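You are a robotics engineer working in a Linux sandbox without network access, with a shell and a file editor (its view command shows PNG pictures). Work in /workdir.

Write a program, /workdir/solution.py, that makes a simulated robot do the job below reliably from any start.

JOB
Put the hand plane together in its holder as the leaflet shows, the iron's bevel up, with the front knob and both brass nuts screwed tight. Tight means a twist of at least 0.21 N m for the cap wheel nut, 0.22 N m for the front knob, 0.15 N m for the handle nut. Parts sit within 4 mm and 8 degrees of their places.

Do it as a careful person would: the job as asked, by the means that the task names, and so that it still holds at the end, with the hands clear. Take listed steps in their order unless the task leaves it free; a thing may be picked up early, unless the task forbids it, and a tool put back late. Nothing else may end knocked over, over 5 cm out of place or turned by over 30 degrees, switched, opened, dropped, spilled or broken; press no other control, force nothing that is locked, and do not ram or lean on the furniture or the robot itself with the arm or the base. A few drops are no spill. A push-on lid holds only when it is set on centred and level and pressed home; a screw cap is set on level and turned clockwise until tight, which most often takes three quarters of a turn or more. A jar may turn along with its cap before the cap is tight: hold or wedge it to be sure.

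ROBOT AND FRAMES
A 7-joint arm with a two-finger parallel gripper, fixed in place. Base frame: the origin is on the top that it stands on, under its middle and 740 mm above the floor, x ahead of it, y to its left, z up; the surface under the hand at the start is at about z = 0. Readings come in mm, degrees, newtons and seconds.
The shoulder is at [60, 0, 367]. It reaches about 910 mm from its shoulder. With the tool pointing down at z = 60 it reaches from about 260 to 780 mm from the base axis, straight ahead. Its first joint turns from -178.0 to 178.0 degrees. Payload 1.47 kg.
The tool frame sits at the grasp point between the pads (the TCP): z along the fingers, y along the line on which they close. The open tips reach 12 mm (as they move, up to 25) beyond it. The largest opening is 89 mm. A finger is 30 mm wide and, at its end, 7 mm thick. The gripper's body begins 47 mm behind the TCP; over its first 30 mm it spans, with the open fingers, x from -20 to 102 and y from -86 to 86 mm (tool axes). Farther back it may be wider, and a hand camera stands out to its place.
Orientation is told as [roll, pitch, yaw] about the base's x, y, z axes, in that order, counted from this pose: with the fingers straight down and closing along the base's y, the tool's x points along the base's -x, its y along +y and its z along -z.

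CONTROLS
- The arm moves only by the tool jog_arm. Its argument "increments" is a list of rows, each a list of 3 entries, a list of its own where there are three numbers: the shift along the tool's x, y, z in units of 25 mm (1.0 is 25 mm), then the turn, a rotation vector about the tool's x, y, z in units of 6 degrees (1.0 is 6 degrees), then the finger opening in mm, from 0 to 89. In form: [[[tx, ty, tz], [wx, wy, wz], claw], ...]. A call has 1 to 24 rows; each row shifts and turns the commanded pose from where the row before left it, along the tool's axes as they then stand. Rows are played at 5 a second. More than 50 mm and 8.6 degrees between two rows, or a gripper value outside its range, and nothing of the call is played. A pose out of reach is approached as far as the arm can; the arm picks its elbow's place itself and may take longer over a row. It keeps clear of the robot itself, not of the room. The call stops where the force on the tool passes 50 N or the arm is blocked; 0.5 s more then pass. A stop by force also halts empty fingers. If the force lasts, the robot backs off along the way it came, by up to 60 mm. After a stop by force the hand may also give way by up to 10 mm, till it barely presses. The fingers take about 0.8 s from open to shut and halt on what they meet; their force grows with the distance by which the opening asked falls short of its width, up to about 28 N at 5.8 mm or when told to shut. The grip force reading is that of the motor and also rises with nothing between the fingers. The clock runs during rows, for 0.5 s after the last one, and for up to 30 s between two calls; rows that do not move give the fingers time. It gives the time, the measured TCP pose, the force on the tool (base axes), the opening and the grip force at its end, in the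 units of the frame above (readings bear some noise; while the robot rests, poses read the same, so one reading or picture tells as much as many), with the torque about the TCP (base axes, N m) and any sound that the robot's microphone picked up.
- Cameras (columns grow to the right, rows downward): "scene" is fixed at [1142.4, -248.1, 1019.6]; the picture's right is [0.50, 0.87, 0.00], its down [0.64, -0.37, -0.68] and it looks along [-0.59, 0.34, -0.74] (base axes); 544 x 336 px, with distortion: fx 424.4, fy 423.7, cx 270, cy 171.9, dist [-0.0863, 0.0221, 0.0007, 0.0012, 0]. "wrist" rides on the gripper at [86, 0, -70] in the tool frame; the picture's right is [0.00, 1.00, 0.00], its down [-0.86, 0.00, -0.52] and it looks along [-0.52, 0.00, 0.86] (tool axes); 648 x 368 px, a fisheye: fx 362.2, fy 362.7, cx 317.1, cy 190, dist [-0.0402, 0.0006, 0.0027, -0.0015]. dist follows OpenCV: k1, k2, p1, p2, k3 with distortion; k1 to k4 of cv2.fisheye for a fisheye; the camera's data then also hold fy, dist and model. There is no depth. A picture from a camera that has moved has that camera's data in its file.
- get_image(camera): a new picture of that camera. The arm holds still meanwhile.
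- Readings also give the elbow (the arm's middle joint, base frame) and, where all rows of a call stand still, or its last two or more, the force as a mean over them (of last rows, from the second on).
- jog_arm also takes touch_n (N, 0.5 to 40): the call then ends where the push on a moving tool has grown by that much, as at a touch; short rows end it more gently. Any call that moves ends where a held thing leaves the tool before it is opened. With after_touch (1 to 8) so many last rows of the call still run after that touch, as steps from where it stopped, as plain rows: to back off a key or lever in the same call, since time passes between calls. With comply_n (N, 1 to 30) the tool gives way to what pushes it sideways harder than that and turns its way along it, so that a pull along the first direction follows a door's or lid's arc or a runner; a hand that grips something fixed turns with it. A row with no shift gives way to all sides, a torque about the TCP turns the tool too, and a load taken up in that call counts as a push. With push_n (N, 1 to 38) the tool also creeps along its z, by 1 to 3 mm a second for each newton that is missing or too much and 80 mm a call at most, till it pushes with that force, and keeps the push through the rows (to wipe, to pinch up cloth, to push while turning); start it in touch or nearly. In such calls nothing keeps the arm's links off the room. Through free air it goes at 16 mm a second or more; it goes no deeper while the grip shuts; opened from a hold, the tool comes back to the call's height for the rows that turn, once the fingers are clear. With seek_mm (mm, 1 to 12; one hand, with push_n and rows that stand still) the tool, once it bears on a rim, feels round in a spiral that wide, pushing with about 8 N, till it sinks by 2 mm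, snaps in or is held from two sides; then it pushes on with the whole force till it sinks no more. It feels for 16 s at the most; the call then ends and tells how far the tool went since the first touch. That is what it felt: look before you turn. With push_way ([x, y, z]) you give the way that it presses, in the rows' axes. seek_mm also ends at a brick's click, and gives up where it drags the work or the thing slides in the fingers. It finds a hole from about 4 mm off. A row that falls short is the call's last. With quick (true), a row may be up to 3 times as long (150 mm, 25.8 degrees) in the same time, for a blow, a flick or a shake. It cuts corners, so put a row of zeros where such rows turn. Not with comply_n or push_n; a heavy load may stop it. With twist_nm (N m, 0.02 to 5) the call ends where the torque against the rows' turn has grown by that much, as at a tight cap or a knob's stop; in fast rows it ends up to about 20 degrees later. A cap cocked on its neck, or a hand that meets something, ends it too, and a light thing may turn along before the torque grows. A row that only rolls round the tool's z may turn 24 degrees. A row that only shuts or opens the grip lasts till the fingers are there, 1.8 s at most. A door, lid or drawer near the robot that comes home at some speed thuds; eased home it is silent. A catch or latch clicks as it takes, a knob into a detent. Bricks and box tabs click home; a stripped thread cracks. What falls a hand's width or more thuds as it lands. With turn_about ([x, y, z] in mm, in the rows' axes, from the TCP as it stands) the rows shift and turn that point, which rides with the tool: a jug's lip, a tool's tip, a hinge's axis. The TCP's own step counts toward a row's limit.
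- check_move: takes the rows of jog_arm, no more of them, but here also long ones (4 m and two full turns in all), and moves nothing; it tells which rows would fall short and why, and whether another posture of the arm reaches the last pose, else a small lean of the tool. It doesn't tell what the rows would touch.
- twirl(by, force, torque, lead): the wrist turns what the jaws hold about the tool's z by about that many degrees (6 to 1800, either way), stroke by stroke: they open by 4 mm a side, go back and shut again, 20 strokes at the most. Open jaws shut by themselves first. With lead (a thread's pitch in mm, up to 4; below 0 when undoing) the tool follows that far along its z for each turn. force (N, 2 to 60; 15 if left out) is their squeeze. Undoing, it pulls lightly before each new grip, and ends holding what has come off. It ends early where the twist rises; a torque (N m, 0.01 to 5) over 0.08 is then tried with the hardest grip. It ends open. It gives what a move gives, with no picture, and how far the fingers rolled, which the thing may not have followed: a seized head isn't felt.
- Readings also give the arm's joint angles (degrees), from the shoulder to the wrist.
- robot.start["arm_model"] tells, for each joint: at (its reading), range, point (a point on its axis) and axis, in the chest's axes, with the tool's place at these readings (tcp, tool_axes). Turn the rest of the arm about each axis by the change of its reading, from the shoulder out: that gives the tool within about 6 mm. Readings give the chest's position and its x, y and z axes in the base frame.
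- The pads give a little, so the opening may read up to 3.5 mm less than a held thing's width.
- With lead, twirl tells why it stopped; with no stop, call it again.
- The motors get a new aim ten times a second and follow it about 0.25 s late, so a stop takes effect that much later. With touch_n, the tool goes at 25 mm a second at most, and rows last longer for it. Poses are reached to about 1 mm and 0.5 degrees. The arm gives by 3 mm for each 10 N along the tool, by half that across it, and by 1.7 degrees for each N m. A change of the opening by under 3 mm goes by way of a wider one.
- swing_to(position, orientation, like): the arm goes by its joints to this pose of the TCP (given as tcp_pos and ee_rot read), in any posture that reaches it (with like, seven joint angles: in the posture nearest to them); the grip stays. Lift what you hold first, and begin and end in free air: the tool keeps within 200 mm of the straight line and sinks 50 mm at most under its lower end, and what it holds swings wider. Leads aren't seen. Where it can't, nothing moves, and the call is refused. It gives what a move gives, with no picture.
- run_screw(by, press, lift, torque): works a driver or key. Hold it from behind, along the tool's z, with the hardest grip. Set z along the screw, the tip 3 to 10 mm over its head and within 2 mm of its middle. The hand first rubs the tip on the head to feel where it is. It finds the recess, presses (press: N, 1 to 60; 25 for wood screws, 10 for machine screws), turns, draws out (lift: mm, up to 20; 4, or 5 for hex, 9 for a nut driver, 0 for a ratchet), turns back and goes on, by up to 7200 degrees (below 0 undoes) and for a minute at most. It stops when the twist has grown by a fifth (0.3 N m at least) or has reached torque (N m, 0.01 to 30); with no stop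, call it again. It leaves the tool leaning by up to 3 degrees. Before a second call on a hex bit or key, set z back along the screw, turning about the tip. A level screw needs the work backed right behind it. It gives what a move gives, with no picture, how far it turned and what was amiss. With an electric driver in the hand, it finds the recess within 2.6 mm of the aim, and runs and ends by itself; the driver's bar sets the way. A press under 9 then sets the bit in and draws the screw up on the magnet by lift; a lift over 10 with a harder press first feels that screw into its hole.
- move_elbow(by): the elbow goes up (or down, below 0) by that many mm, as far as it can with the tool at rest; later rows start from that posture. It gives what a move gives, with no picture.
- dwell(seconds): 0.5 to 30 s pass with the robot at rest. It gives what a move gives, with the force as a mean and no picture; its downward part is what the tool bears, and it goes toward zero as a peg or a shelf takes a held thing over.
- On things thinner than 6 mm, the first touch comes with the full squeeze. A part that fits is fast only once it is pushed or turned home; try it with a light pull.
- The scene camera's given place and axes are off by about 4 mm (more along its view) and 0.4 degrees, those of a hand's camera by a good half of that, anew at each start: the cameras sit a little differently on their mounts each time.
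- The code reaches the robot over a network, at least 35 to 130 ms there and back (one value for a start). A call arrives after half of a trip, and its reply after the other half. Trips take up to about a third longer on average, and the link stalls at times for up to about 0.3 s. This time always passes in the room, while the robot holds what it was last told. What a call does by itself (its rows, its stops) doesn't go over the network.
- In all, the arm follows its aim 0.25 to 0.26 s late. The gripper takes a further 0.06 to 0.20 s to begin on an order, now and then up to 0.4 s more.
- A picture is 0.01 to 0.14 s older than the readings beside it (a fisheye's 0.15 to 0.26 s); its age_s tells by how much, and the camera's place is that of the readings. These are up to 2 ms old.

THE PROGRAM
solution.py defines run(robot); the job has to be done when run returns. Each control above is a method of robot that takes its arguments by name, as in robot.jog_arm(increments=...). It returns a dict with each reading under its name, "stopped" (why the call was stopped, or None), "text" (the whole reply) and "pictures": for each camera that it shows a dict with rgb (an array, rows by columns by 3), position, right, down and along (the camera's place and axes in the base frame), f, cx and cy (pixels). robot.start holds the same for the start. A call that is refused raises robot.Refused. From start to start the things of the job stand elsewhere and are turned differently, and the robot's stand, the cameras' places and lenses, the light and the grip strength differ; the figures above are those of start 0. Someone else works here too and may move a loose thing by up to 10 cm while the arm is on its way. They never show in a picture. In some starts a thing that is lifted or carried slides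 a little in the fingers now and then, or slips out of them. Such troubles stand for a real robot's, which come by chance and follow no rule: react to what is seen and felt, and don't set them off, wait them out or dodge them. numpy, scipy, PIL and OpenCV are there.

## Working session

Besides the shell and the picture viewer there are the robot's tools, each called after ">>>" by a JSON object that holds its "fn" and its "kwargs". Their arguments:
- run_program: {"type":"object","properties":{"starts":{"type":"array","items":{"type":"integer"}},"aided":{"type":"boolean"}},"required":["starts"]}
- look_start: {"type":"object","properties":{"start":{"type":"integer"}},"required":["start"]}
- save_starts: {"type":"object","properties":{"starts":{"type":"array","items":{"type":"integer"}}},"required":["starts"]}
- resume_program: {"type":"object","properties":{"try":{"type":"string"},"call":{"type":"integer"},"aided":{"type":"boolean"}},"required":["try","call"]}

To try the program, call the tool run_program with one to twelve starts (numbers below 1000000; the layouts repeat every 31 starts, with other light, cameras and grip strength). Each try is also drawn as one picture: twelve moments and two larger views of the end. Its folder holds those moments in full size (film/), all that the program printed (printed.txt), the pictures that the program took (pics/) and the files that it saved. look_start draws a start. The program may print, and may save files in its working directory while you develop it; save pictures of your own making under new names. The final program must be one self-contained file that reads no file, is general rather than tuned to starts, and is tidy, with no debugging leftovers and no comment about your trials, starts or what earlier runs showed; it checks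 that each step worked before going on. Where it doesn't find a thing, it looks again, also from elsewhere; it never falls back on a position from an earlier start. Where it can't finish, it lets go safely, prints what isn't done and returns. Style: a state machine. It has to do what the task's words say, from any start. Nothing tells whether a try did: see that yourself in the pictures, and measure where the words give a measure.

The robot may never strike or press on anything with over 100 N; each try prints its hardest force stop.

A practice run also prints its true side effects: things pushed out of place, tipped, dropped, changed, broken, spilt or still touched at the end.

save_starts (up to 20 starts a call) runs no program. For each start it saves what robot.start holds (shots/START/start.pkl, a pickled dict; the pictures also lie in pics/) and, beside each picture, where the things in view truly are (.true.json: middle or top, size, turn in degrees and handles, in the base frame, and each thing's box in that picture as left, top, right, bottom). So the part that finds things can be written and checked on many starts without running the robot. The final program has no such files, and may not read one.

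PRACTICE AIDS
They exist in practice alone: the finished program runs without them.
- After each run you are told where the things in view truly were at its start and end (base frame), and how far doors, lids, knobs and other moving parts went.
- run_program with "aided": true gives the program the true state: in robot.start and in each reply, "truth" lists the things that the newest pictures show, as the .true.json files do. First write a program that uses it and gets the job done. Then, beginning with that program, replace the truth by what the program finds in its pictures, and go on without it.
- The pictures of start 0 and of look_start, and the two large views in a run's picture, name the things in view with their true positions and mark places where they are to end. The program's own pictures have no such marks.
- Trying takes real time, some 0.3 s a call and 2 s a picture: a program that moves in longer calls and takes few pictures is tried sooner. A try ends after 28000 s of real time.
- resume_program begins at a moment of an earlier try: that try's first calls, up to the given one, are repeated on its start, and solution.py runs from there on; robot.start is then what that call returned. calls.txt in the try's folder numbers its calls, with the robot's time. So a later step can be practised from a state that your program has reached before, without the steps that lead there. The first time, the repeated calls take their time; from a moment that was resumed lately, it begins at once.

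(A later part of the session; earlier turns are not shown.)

>>> {"fn": "run_program", "kwargs": {"starts": [101,102,103,104,105,106,107,108,109,110,111,99], "aided": true}}

```text
start 101: the program ran to its end; ended at 1967 s after 1096 calls; force stops 0; side effects: none; picture: runs/042_start101/film.png
truly, at the start (base frame, mm): depth adjuster middle [394.0, 250.0, 10.0], turned -39.0 degrees; plane iron middle [151.0, 268.0, 16.0], turned 1.0 degrees; lever cap middle [118.0, 346.0, 10.0], turned 8.0 degrees; mouth lever middle [528.0, 102.0, 10.0], turned 86.0 degrees; plane handle middle [796.0, 332.0, 50.0], turned -41.0 degrees; cap wheel nut middle [428.0, 120.0, 14.0], turned -98.0 degrees; front knob middle [568.0, 233.0, 27.0], turned 62.0 degrees; handle nut middle [614.0, 140.0, 8.0], turned -98.0 degrees; iron rest middle [152.0, 268.0, 7.0], turned 1.0 degrees; plane body middle [450.0, 350.0, 67.0], turned 0.0 degrees; leaflet middle [412.0, 538.0, 133.0], turned 8.0 degrees
truly, at the end (base frame, mm): depth adjuster middle [478.0, 350.0, 22.0], turned 0.0 degrees; plane iron middle [435.0, 348.0, 25.0], turned 0.0 degrees; lever cap middle [429.0, 350.0, 37.0], turned 0.0 degrees; mouth lever middle [333.0, 349.0, 28.0], turned -3.0 degrees; plane handle middle [556.0, 350.0, 68.0], turned 0.0 degrees; cap wheel nut middle [418.0, 349.0, 59.0], turned 60.0 degrees; front knob middle [345.0, 349.0, 53.0], turned 12.0 degrees; handle nut middle [556.0, 349.0, 131.0], turned 62.0 degrees; plane body middle [450.0, 349.0, 67.0], turned 0.0 degrees; leaflet middle [412.0, 538.0, 133.0], turned 8.0 degrees; iron rest middle [152.0, 268.0, 7.0], turned 1.0 degrees
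TROUBLE put_down cap wheel nut the arm was stopped on its way (stopped ; TROUBLE insert mouth lever it has slipped out of the fingers ; TROUBLE inspect front knob it is not seen in its seat ; TROUBLE carry handle nut the arm was stopped on its way (stopped in ro ; TROUBLE inspect handle nut it is not seen in its seat ; END calls 1096 t 1967.0 pictures 266 cpu 169 ; FITTED 8 troubles 5

start 102: the program ran to its end; ended at 1350 s after 603 calls; force stops 0; side effects: none; picture: runs/042_start102/film.png
truly, at the start (base frame, mm): depth adjuster middle [414.0, 249.0, 10.0], turned -64.0 degrees; plane iron middle [261.0, 142.0, 16.0], turned -34.0 degrees; lever cap middle [258.0, 328.0, 10.0], turned 25.0 degrees; mouth lever middle [602.0, 234.0, 10.0], turned 19.0 degrees; plane handle middle [532.0, 72.0, 50.0], turned -161.0 degrees; cap wheel nut middle [403.0, 158.0, 14.0], turned -112.0 degrees; front knob middle [747.0, 285.0, 27.0], turned -78.0 degrees; handle nut middle [691.0, 108.0, 8.0], turned 100.0 degrees; leaflet middle [491.0, 534.0, 133.0], turned 3.0 degrees; plane body middle [500.0, 350.0, 67.0], turned 0.0 degrees
truly, at the end (base frame, mm): depth adjuster middle [530.0, 350.0, 22.0], turned 0.0 degrees; plane iron middle [297.0, 173.0, 3.0], turned -27.0 degrees; lever cap middle [258.0, 328.0, 10.0], turned 25.0 degrees; mouth lever middle [602.0, 234.0, 10.0], turned 19.0 degrees; plane handle middle [532.0, 72.0, 50.0], turned -161.0 degrees; cap wheel nut middle [342.0, 79.0, 14.0], turned -112.0 degrees; front knob middle [747.0, 285.0, 27.0], turned -78.0 degrees; handle nut middle [691.0, 108.0, 8.0], turned 100.0 degrees; iron rest middle [261.0, 139.0, 7.0], turned -31.0 degrees; plane body middle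 [500.0, 350.0, 67.0], turned 0.0 degrees; leaflet middle [491.0, 534.0, 133.0], turned 3.0 degrees
END calls 603 t 1349.9 pictures 194 cpu 129 ; FITTED 1 troubles 0

start 103: the program ran to its end; ended at 1514 s after 766 calls; force stops 0; side effects: none; picture: runs/042_start103/film.png
truly, at the start (base frame, mm): depth adjuster middle [364.0, 557.0, 10.0], turned 2.0 degrees; plane iron middle [138.0, 522.0, 16.0], turned -103.0 degrees; lever cap middle [264.0, 622.0, 10.0], turned -73.0 degrees; mouth lever middle [102.0, 262.0, 10.0], turned 121.0 degrees; plane handle middle [324.0, -53.0, 50.0], turned 60.0 degrees; cap wheel nut middle [251.0, 347.0, 14.0], turned 71.0 degrees; front knob middle [249.0, 262.0, 27.0], turned -70.0 degrees; handle nut middle [184.0, 54.0, 8.0], turned -60.0 degrees; leaflet middle [536.0, 320.0, 133.0], turned -86.0 degrees; plane body middle [350.0, 350.0, 67.0], turned -90.0 degrees
truly, at the end (base frame, mm): depth adjuster middle [350.0, 321.0, 22.0], turned -90.0 degrees; plane iron middle [138.0, 505.0, 3.0], turned -112.0 degrees; lever cap middle [264.0, 622.0, 10.0], turned -73.0 degrees; mouth lever middle [102.0, 262.0, 10.0], turned 121.0 degrees; plane handle middle [324.0, -53.0, 50.0], turned 60.0 degrees; cap wheel nut middle [251.0, 347.0, 14.0], turned 71.0 degrees; front knob middle [249.0, 262.0, 27.0], turned -70.0 degrees; handle nut middle [184.0, 54.0, 8.0], turned -60.0 degrees; leaflet middle [536.0, 320.0, 133.0], turned -86.0 degrees; plane body middle [350.0, 350.0, 67.0], turned -90.0 degrees
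earch plane iron it is not to be seen ; TROUBLE search plane iron it is not to be seen ; TROUBLE search plane iron it is not to be seen ; TROUBLE search plane iron it is not to be seen ; TROUBLE search plane iron it is not to be seen ; TROUBLE search plane iron it is not to be seen ; TROUBLE search plane iron it is not to be seen ; END calls 766 t 1514.2 pictures 250 cpu 132 ; FITTED 1 troubles 12

start 104: the program ran to its end; ended at 2018 s after 1124 calls; force stops 0; side effects: none; picture: runs/042_start104/film.png
truly, at the start (base frame, mm): depth adjuster middle [524.0, -2.0, 10.0], turned -46.0 degrees; plane iron middle [205.0, 115.0, 16.0], turned 29.0 degrees; lever cap middle [245.0, 263.0, 10.0], turned -4.0 degrees; mouth lever middle [749.0, 185.0, 10.0], turned -172.0 degrees; plane handle middle [720.0, 310.0, 50.0], turned -149.0 degrees; cap wheel nut middle [552.0, 120.0, 14.0], turned -114.0 degrees; front knob middle [666.0, 148.0, 27.0], turned -8.0 degrees; handle nut middle [667.0, 41.0, 8.0], turned -46.0 degrees; leaflet middle [471.0, 454.0, 133.0], turned 0.0 degrees; plane body middle [500.0, 250.0, 67.0], turned 0.0 degrees; iron rest middle [206.0, 116.0, 7.0], turned 29.0 degrees
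truly, at the end (base frame, mm): depth adjuster middle [528.0, 252.0, 22.0], turned 5.0 degrees; plane iron middle [485.0, 250.0, 25.0], turned 0.0 degrees; lever cap middle [479.0, 250.0, 37.0], turned 0.0 degrees; mouth lever middle [382.0, 249.0, 28.0], turned 0.0 degrees; plane handle middle [607.0, 250.0, 68.0], turned 0.0 degrees; cap wheel nut middle [468.0, 250.0, 59.0], turned 22.0 degrees; front knob middle [395.0, 250.0, 53.0], turned 17.0 degrees; handle nut middle [606.0, 250.0, 131.0], turned 167.0 degrees; plane body middle [500.0, 250.0, 67.0], turned 0.0 degrees; leaflet middle [471.0, 454.0, 133.0], turned 0.0 degrees; iron rest middle [206.0, 116.0, 7.0], turned 29.0 degrees
 was seen ; TROUBLE put_down mouth lever the arm was stopped on its way (stopped i ; TROUBLE put_down front knob it has slipped out of the fingers ; TROUBLE put_down front knob the arm was stopped on its way (stopped in ; TROUBLE inspect front knob it is not seen in its seat ; TROUBLE inspect handle nut it is not seen in its seat ; END calls 1124 t 2018.3 pictures 280 cpu 197 ; FITTED 8 troubles 7

start 105: the program ran to its end; ended at 2273 s after 1202 calls; force stops 0; side effects: none; picture: runs/042_start105/film.png
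truly, at the start (base frame, mm): depth adjuster middle [356.0, 158.0, 10.0], turned -82.0 degrees; plane iron middle [185.0, 214.0, 16.0], turned -4.0 degrees; lever cap middle [232.0, 303.0, 10.0], turned -18.0 degrees; mouth lever middle [253.0, 134.0, 10.0], turned -101.0 degrees; plane handle middle [798.0, 282.0, 50.0], turned -94.0 degrees; cap wheel nut middle [475.0, 124.0, 14.0], turned -85.0 degrees; front knob middle [603.0, 99.0, 27.0], turned -132.0 degrees; handle nut middle [761.0, 116.0, 8.0], turned -18.0 degrees; leaflet middle [411.0, 493.0, 133.0], turned -3.0 degrees; iron rest middle [186.0, 214.0, 7.0], turned -4.0 degrees; plane body middle [500.0, 300.0, 67.0], turned 0.0 degrees
truly, at the end (base frame, mm): depth adjuster middle [529.0, 299.0, 22.0], turned 0.0 degrees; plane iron middle [487.0, 299.0, 26.0], turned -1.0 degrees; lever cap middle [480.0, 299.0, 37.0], turned 0.0 degrees; mouth lever middle [384.0, 300.0, 28.0], turned 0.0 degrees; plane handle middle [606.0, 299.0, 68.0], turned 0.0 degrees; cap wheel nut middle [468.0, 300.0, 59.0], turned 22.0 degrees; front knob middle [395.0, 300.0, 53.0], turned 178.0 degrees; handle nut middle [606.0, 299.0, 131.0], turned -168.0 degrees; plane body middle [500.0, 300.0, 67.0], turned 0.0 degrees; leaflet middle [411.0, 493.0, 133.0], turned -3.0 degrees; iron rest middle [186.0, 214.0, 7.0], turned -4.0 degrees
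TROUBLE put_down cap wheel nut it found no way there; nothing moved ; TROUBLE put_down cap wheel nut the arm was stopped on its way (stopped ; TROUBLE carry front knob the arm was stopped on its way (stopped in ro ; TROUBLE pick plane handle it does not lie where it was seen ; TROUBLE inspect handle nut it is not seen in its seat ; END calls 1202 t 2273.1 pictures 295 cpu 314 ; FITTED 8 troubles 5

start 106: the program ran to its end; ended at 2067 s after 861 calls; force stops 0; side effects: none; picture: runs/042_start106/film.png
truly, at the start (base frame, mm): depth adjuster middle [242.0, 89.0, 10.0], turned 17.0 degrees; plane iron middle [180.0, -12.0, 16.0], turned -48.0 degrees; lever cap middle [342.0, 251.0, 10.0], turned -47.0 degrees; mouth lever middle [362.0, -147.0, 10.0], turned -164.0 degrees; plane handle middle [743.0, -187.0, 50.0], turned 135.0 degrees; cap wheel nut middle [343.0, 11.0, 14.0], turned -92.0 degrees; front knob middle [517.0, -227.0, 27.0], turned -121.0 degrees; handle nut middle [619.0, -249.0, 8.0], turned -85.0 degrees; plane body middle [495.0, 0.0, 67.0], turned -45.0 degrees; leaflet middle [629.0, 139.0, 133.0], turned -40.0 degrees; iron rest middle [181.0, -12.0, 7.0], turned -48.0 degrees
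truly, at the end (base frame, mm): depth adjuster middle [515.0, -20.0, 22.0], turned -44.0 degrees; plane iron middle [485.0, 11.0, 25.0], turned -45.0 degrees; lever cap middle [481.0, 13.0, 38.0], turned -45.0 degrees; mouth lever middle [362.0, -147.0, 10.0], turned -164.0 degrees; plane handle middle [743.0, -187.0, 50.0], turned 135.0 degrees; cap wheel nut middle [448.0, 50.0, 27.0], turned -8.0 degrees; front knob middle [517.0, -227.0, 27.0], turned -121.0 degrees; handle nut middle [619.0, -249.0, 8.0], turned -85.0 degrees; plane body middle [495.0, 0.0, 67.0], turned -45.0 degrees; leaflet middle [633.0, 142.0, 133.0], turned -41.0 degrees; iron rest middle [181.0, -12.0, 7.0], turned -48.0 degrees
cap wheel nut the hand does not get to it ; TROUBLE nudge cap wheel nut the hand does not get to it ; TROUBLE nudge cap wheel nut the hand does not get to it ; TROUBLE nudge cap wheel nut the hand does not get to it ; TROUBLE nudge cap wheel nut the hand does not get to it ; TROUBLE nudge cap wheel nut the hand does not get to it ; END calls 861 t 2066.8 pictures 226 cpu 905 ; FITTED 3 troubles 13

start 107: the program ran to its end; ended at 2010 s after 1146 calls; force stops 0; side effects: none; picture: runs/042_start107/film.png
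truly, at the start (base frame, mm): depth adjuster middle [307.0, 243.0, 10.0], turned 65.0 degrees; plane iron middle [125.0, 329.0, 16.0], turned 3.0 degrees; lever cap middle [247.0, 458.0, 10.0], turned -1.0 degrees; mouth lever middle [466.0, 147.0, 10.0], turned -143.0 degrees; plane handle middle [644.0, 289.0, 50.0], turned 83.0 degrees; cap wheel nut middle [414.0, 293.0, 14.0], turned -8.0 degrees; front knob middle [550.0, 212.0, 27.0], turned 0.0 degrees; handle nut middle [704.0, 330.0, 8.0], turned -13.0 degrees; plane body middle [450.0, 400.0, 67.0], turned 0.0 degrees; leaflet middle [370.0, 622.0, 133.0], turned -1.0 degrees
truly, at the end (base frame, mm): depth adjuster middle [479.0, 400.0, 22.0], turned 0.0 degrees; plane iron middle [436.0, 400.0, 26.0], turned 0.0 degrees; lever cap middle [430.0, 399.0, 37.0], turned 0.0 degrees; mouth lever middle [334.0, 400.0, 28.0], turned 0.0 degrees; plane handle middle [557.0, 401.0, 68.0], turned 1.0 degrees; cap wheel nut middle [418.0, 400.0, 59.0], turned -124.0 degrees; front knob middle [345.0, 399.0, 53.0], turned 163.0 degrees; handle nut middle [556.0, 400.0, 131.0], turned -156.0 degrees; plane body middle [450.0, 400.0, 67.0], turned 0.0 degrees; leaflet middle [370.0, 622.0, 133.0], turned -1.0 degrees; iron rest middle [111.0, 328.0, 7.0], turned 6.0 degrees
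TROUBLE inspect front knob it is not seen in its seat ; TROUBLE pick handle nut it does not lie where it was seen ; TROUBLE insert handle nut it is upside down ; TROUBLE inspect handle nut it is not seen in its seat ; END calls 1146 t 2010.0 pictures 272 cpu 172 ; FITTED 8 troubles 4

start 108: the program ran to its end; ended at 1860 s after 1026 calls; force stops 0; side effects: none; picture: runs/042_start108/film.png
truly, at the start (base frame, mm): depth adjuster middle [565.0, 266.0, 10.0], turned 65.0 degrees; plane iron middle [275.0, 218.0, 16.0], turned 2.0 degrees; lever cap middle [256.0, 519.0, 10.0], turned -4.0 degrees; mouth lever middle [697.0, 194.0, 10.0], turned 161.0 degrees; plane handle middle [751.0, 424.0, 50.0], turned -85.0 degrees; cap wheel nut middle [376.0, 286.0, 14.0], turned -169.0 degrees; front knob middle [706.0, 285.0, 27.0], turned 176.0 degrees; handle nut middle [681.0, 145.0, 8.0], turned 8.0 degrees; iron rest middle [276.0, 218.0, 7.0], turned 2.0 degrees; plane body middle [500.0, 400.0, 67.0], turned 0.0 degrees
truly, at the end (base frame, mm): depth adjuster middle [528.0, 399.0, 22.0], turned 0.0 degrees; plane iron middle [485.0, 399.0, 25.0], turned -1.0 degrees; lever cap middle [479.0, 399.0, 37.0], turned 0.0 degrees; mouth lever middle [383.0, 400.0, 28.0], turned 0.0 degrees; plane handle middle [606.0, 398.0, 68.0], turned -4.0 degrees; cap wheel nut middle [468.0, 399.0, 59.0], turned -87.0 degrees; front knob middle [395.0, 400.0, 53.0], turned -48.0 degrees; handle nut middle [606.0, 399.0, 131.0], turned -88.0 degrees; plane body middle [500.0, 399.0, 67.0], turned 0.0 degrees; iron rest middle [222.0, 217.0, 7.0], turned -23.0 degrees; leaflet middle [542.0, 623.0, 133.0], turned 1.0 degrees
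TROUBLE pick handle nut it does not lie where it was seen ; TROUBLE nudge handle nut the hand does not get to it ; END calls 1026 t 1859.6 pictures 242 cpu 411 ; FITTED 8 troubles 2

start 109: the program ran to its end; ended at 1111 s after 369 calls; force stops 0; side effects: none; picture: runs/042_start109/film.png
truly, at the start (base frame, mm): depth adjuster middle [228.0, 349.0, 10.0], turned -44.0 degrees; plane iron middle [214.0, 155.0, 16.0], turned -6.0 degrees; lever cap middle [199.0, 432.0, 10.0], turned -1.0 degrees; mouth lever middle [523.0, 272.0, 10.0], turned 125.0 degrees; plane handle middle [756.0, 355.0, 50.0], turned -26.0 degrees; cap wheel nut middle [374.0, 233.0, 14.0], turned 51.0 degrees; front knob middle [530.0, 187.0, 27.0], turned 117.0 degrees; handle nut middle [614.0, 170.0, 8.0], turned 87.0 degrees; iron rest middle [215.0, 155.0, 7.0], turned -6.0 degrees; plane body middle [450.0, 400.0, 67.0], turned 0.0 degrees
truly, at the end (base frame, mm): depth adjuster middle [395.0, 381.0, 27.0], turned 4.0 degrees; plane iron middle [214.0, 155.0, 16.0], turned -6.0 degrees; lever cap middle [199.0, 432.0, 10.0], turned -1.0 degrees; mouth lever middle [523.0, 272.0, 10.0], turned 125.0 degrees; plane handle middle [756.0, 355.0, 50.0], turned -26.0 degrees; cap wheel nut middle [374.0, 233.0, 14.0], turned 51.0 degrees; front knob middle [530.0, 187.0, 27.0], turned 117.0 degrees; handle nut middle [614.0, 170.0, 8.0], turned 87.0 degrees; plane body middle [450.0, 399.0, 67.0], turned 0.0 degrees; leaflet middle [340.0, 606.0, 133.0], turned 1.0 degrees
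djuster the hand does not get to it ; TROUBLE nudge depth adjuster the hand does not get to it ; TROUBLE nudge depth adjuster the hand does not get to it ; TROUBLE nudge depth adjuster the hand does not get to it ; TROUBLE nudge depth adjuster the hand does not get to it ; TROUBLE nudge depth adjuster the hand does not get to it ; END calls 369 t 1110.5 pictures 102 cpu 1161 ; FITTED 0 troubles 12

start 110: the program ran to its end; ended at 2312 s after 1264 calls; force stops 0; side effects: none; picture: runs/042_start110/film.png
truly, at the start (base frame, mm): depth adjuster middle [286.0, 190.0, 10.0], turned -83.0 degrees; plane iron middle [271.0, 297.0, 16.0], turned -8.0 degrees; lever cap middle [187.0, 435.0, 10.0], turned -13.0 degrees; mouth lever middle [746.0, 356.0, 10.0], turned -157.0 degrees; plane handle middle [577.0, 102.0, 50.0], turned -29.0 degrees; cap wheel nut middle [393.0, 235.0, 14.0], turned 105.0 degrees; front knob middle [532.0, 206.0, 27.0], turned 163.0 degrees; handle nut middle [747.0, 264.0, 8.0], turned 12.0 degrees; plane body middle [500.0, 400.0, 67.0], turned 0.0 degrees; iron rest middle [272.0, 297.0, 7.0], turned -8.0 degrees
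truly, at the end (base frame, mm): depth adjuster middle [529.0, 399.0, 22.0], turned 0.0 degrees; plane iron middle [486.0, 400.0, 26.0], turned 0.0 degrees; lever cap middle [479.0, 399.0, 37.0], turned 0.0 degrees; mouth lever middle [383.0, 399.0, 28.0], turned 1.0 degrees; plane handle middle [606.0, 400.0, 68.0], turned 0.0 degrees; cap wheel nut middle [468.0, 400.0, 59.0], turned 5.0 degrees; front knob middle [395.0, 400.0, 53.0], turned -5.0 degrees; handle nut middle [606.0, 399.0, 131.0], turned 161.0 degrees; plane body middle [500.0, 399.0, 67.0], turned 0.0 degrees; iron rest middle [272.0, 297.0, 7.0], turned -8.0 degrees; leaflet middle [520.0, 601.0, 133.0], turned -6.0 degrees
TROUBLE inspect front knob it is not seen in its seat ; TROUBLE pick plane handle the fingers did not get to it ; TROUBLE pick plane handle the fingers did not get to it ; TROUBLE inspect handle nut it is not seen in its seat ; END calls 1264 t 2312.3 pictures 296 cpu 219 ; FITTED 8 troubles 4

start 111: the program ran to its end; ended at 2544 s after 1298 calls; force stops 0; side effects: none; picture: runs/042_start111/film.png
truly, at the start (base frame, mm): depth adjuster middle [467.0, 88.0, 10.0], turned -106.0 degrees; plane iron middle [263.0, 162.0, 16.0], turned -1.0 degrees; lever cap middle [183.0, 390.0, 10.0], turned -28.0 degrees; mouth lever middle [333.0, 232.0, 10.0], turned -115.0 degrees; plane handle middle [448.0, 235.0, 50.0], turned -156.0 degrees; cap wheel nut middle [525.0, 256.0, 14.0], turned -3.0 degrees; front knob middle [611.0, 237.0, 27.0], turned 21.0 degrees; handle nut middle [667.0, 263.0, 8.0], turned 43.0 degrees; iron rest middle [264.0, 162.0, 7.0], turned -1.0 degrees; plane body middle [500.0, 350.0, 67.0], turned 0.0 degrees
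truly, at the end (base frame, mm): depth adjuster middle [529.0, 349.0, 22.0], turned -1.0 degrees; plane iron middle [435.0, 269.0, 3.0], turned 0.0 degrees; lever cap middle [183.0, 390.0, 10.0], turned -28.0 degrees; mouth lever middle [331.0, 224.0, 10.0], turned -117.0 degrees; plane handle middle [458.0, 221.0, 50.0], turned -161.0 degrees; cap wheel nut middle [525.0, 256.0, 14.0], turned -3.0 degrees; front knob middle [611.0, 237.0, 27.0], turned 21.0 degrees; handle nut middle [667.0, 263.0, 8.0], turned 43.0 degrees; leaflet middle [571.0, 536.0, 133.0], turned -9.0 degrees; plane body middle [500.0, 350.0, 67.0], turned 0.0 degrees
arch plane iron it is not to be seen ; TROUBLE search plane iron it is not to be seen ; TROUBLE search plane iron it is not to be seen ; TROUBLE search plane iron it is not to be seen ; TROUBLE search plane iron it is not to be seen ; TROUBLE search plane iron it is not to be seen ; TROUBLE search plane iron it is not to be seen ; END calls 1298 t 2544.4 pictures 443 cpu 287 ; FITTED 1 troubles 12

start 99: the program ran to its end; ended at 2105 s after 983 calls; force stops 0; side effects: none; picture: runs/042_start99/film.png
truly, at the start (base frame, mm): depth adjuster middle [296.0, 249.0, 10.0], turned -42.0 degrees; plane iron middle [21.0, 273.0, 16.0], turned -13.0 degrees; lever cap middle [98.0, 487.0, 10.0], turned -33.0 degrees; mouth lever middle [758.0, 270.0, 10.0], turned 53.0 degrees; plane handle middle [389.0, 262.0, 50.0], turned 170.0 degrees; cap wheel nut middle [379.0, 203.0, 14.0], turned -157.0 degrees; front knob middle [479.0, 197.0, 27.0], turned 27.0 degrees; handle nut middle [609.0, 164.0, 8.0], turned 35.0 degrees; plane body middle [350.0, 350.0, 67.0], turned 0.0 degrees; leaflet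 middle [384.0, 565.0, 133.0], turned 2.0 degrees
truly, at the end (base frame, mm): depth adjuster middle [379.0, 350.0, 22.0], turned 0.0 degrees; plane iron middle [335.0, 351.0, 25.0], turned -1.0 degrees; lever cap middle [331.0, 350.0, 38.0], turned 0.0 degrees; mouth lever middle [758.0, 270.0, 10.0], turned 53.0 degrees; plane handle middle [365.0, 230.0, 51.0], turned 154.0 degrees; cap wheel nut middle [379.0, 202.0, 14.0], turned -156.0 degrees; front knob middle [476.0, 198.0, 27.0], turned 30.0 degrees; handle nut middle [609.0, 164.0, 8.0], turned 35.0 degrees; plane body middle [350.0, 350.0, 67.0], turned 0.0 degrees; leaflet middle [384.0, 565.0, 133.0], turned 2.0 degrees; iron rest middle [22.0, 273.0, 7.0], turned -13.0 degrees
END calls 983 t 2105.0 pictures 283 cpu 240 ; FITTED 3 troubles 0
```

```bash
cd /workdir; ls; ls dev; wc -l dev/m*.py; ls runs | tail -30
```

```text
dev
dev_v1
dev_v2
dev_v3
dev_v4
dev_v5
dev_v6
pics
runs
shots
solution.py
start0
acc.py
b0.txt
b1.txt
ba.py
base0.py
build.py
cal005.pkl
cam.py
dig.sh
e1.py
e10.py
e11.py
e12.py
e13.py
e2.py
e3.py
e4.py
e5.py
e6.py
e7.py
e8.py
e9.py
ed.py
fit1.py
fit2.py
fit3.py
fit4.py
job.py
lib.py
m1_geom.py
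m2_parts.py
m3_vision.py
m4_plan.py
m5_arm.py
m6_job.py
m9_debug.py
rep.sh
sh.py
shape.py
stable.pkl
t10.py
t11.py
t12.py
t13.py
t14.py
t15.py
t16.py
t17.py
t18.py
t19.py
t2.py
t20.py
t21.py
t22.py
t23.py
t24.py
t25.py
t26.py
t27.py
t3.py
t30.py
t31.py
t32.py
t33.py
t34.py
t35.py
t36.py
t37.py
t38.py
t39.py
t5.py
t6.py
t7.py
t8.py
t9.py
t_plan.py
truth.py
x1.py
x2.py
x3.py
x4.py
x5.py
x6.py
x7.py
x8.py
z1.py
z2.py
   119 dev/m1_geom.py
   229 dev/m2_parts.py
   588 dev/m3_vision.py
   327 dev/m4_plan.py
    99 dev/m5_arm.py
   640 dev/m6_job.py
   159 dev/m9_debug.py
  2161 total
039_start87
039_start88
039_start89
039_start90
039_start91
040_start15
041_start100
041_start15
041_start30
041_start75
041_start92
041_start93
041_start94
041_start95
041_start96
041_start97
041_start98
041_start99
042_start101
042_start102
042_start103
042_start104
042_start105
042_start106
042_start107
042_start108
042_start109
042_start110
042_start111
042_start99
```

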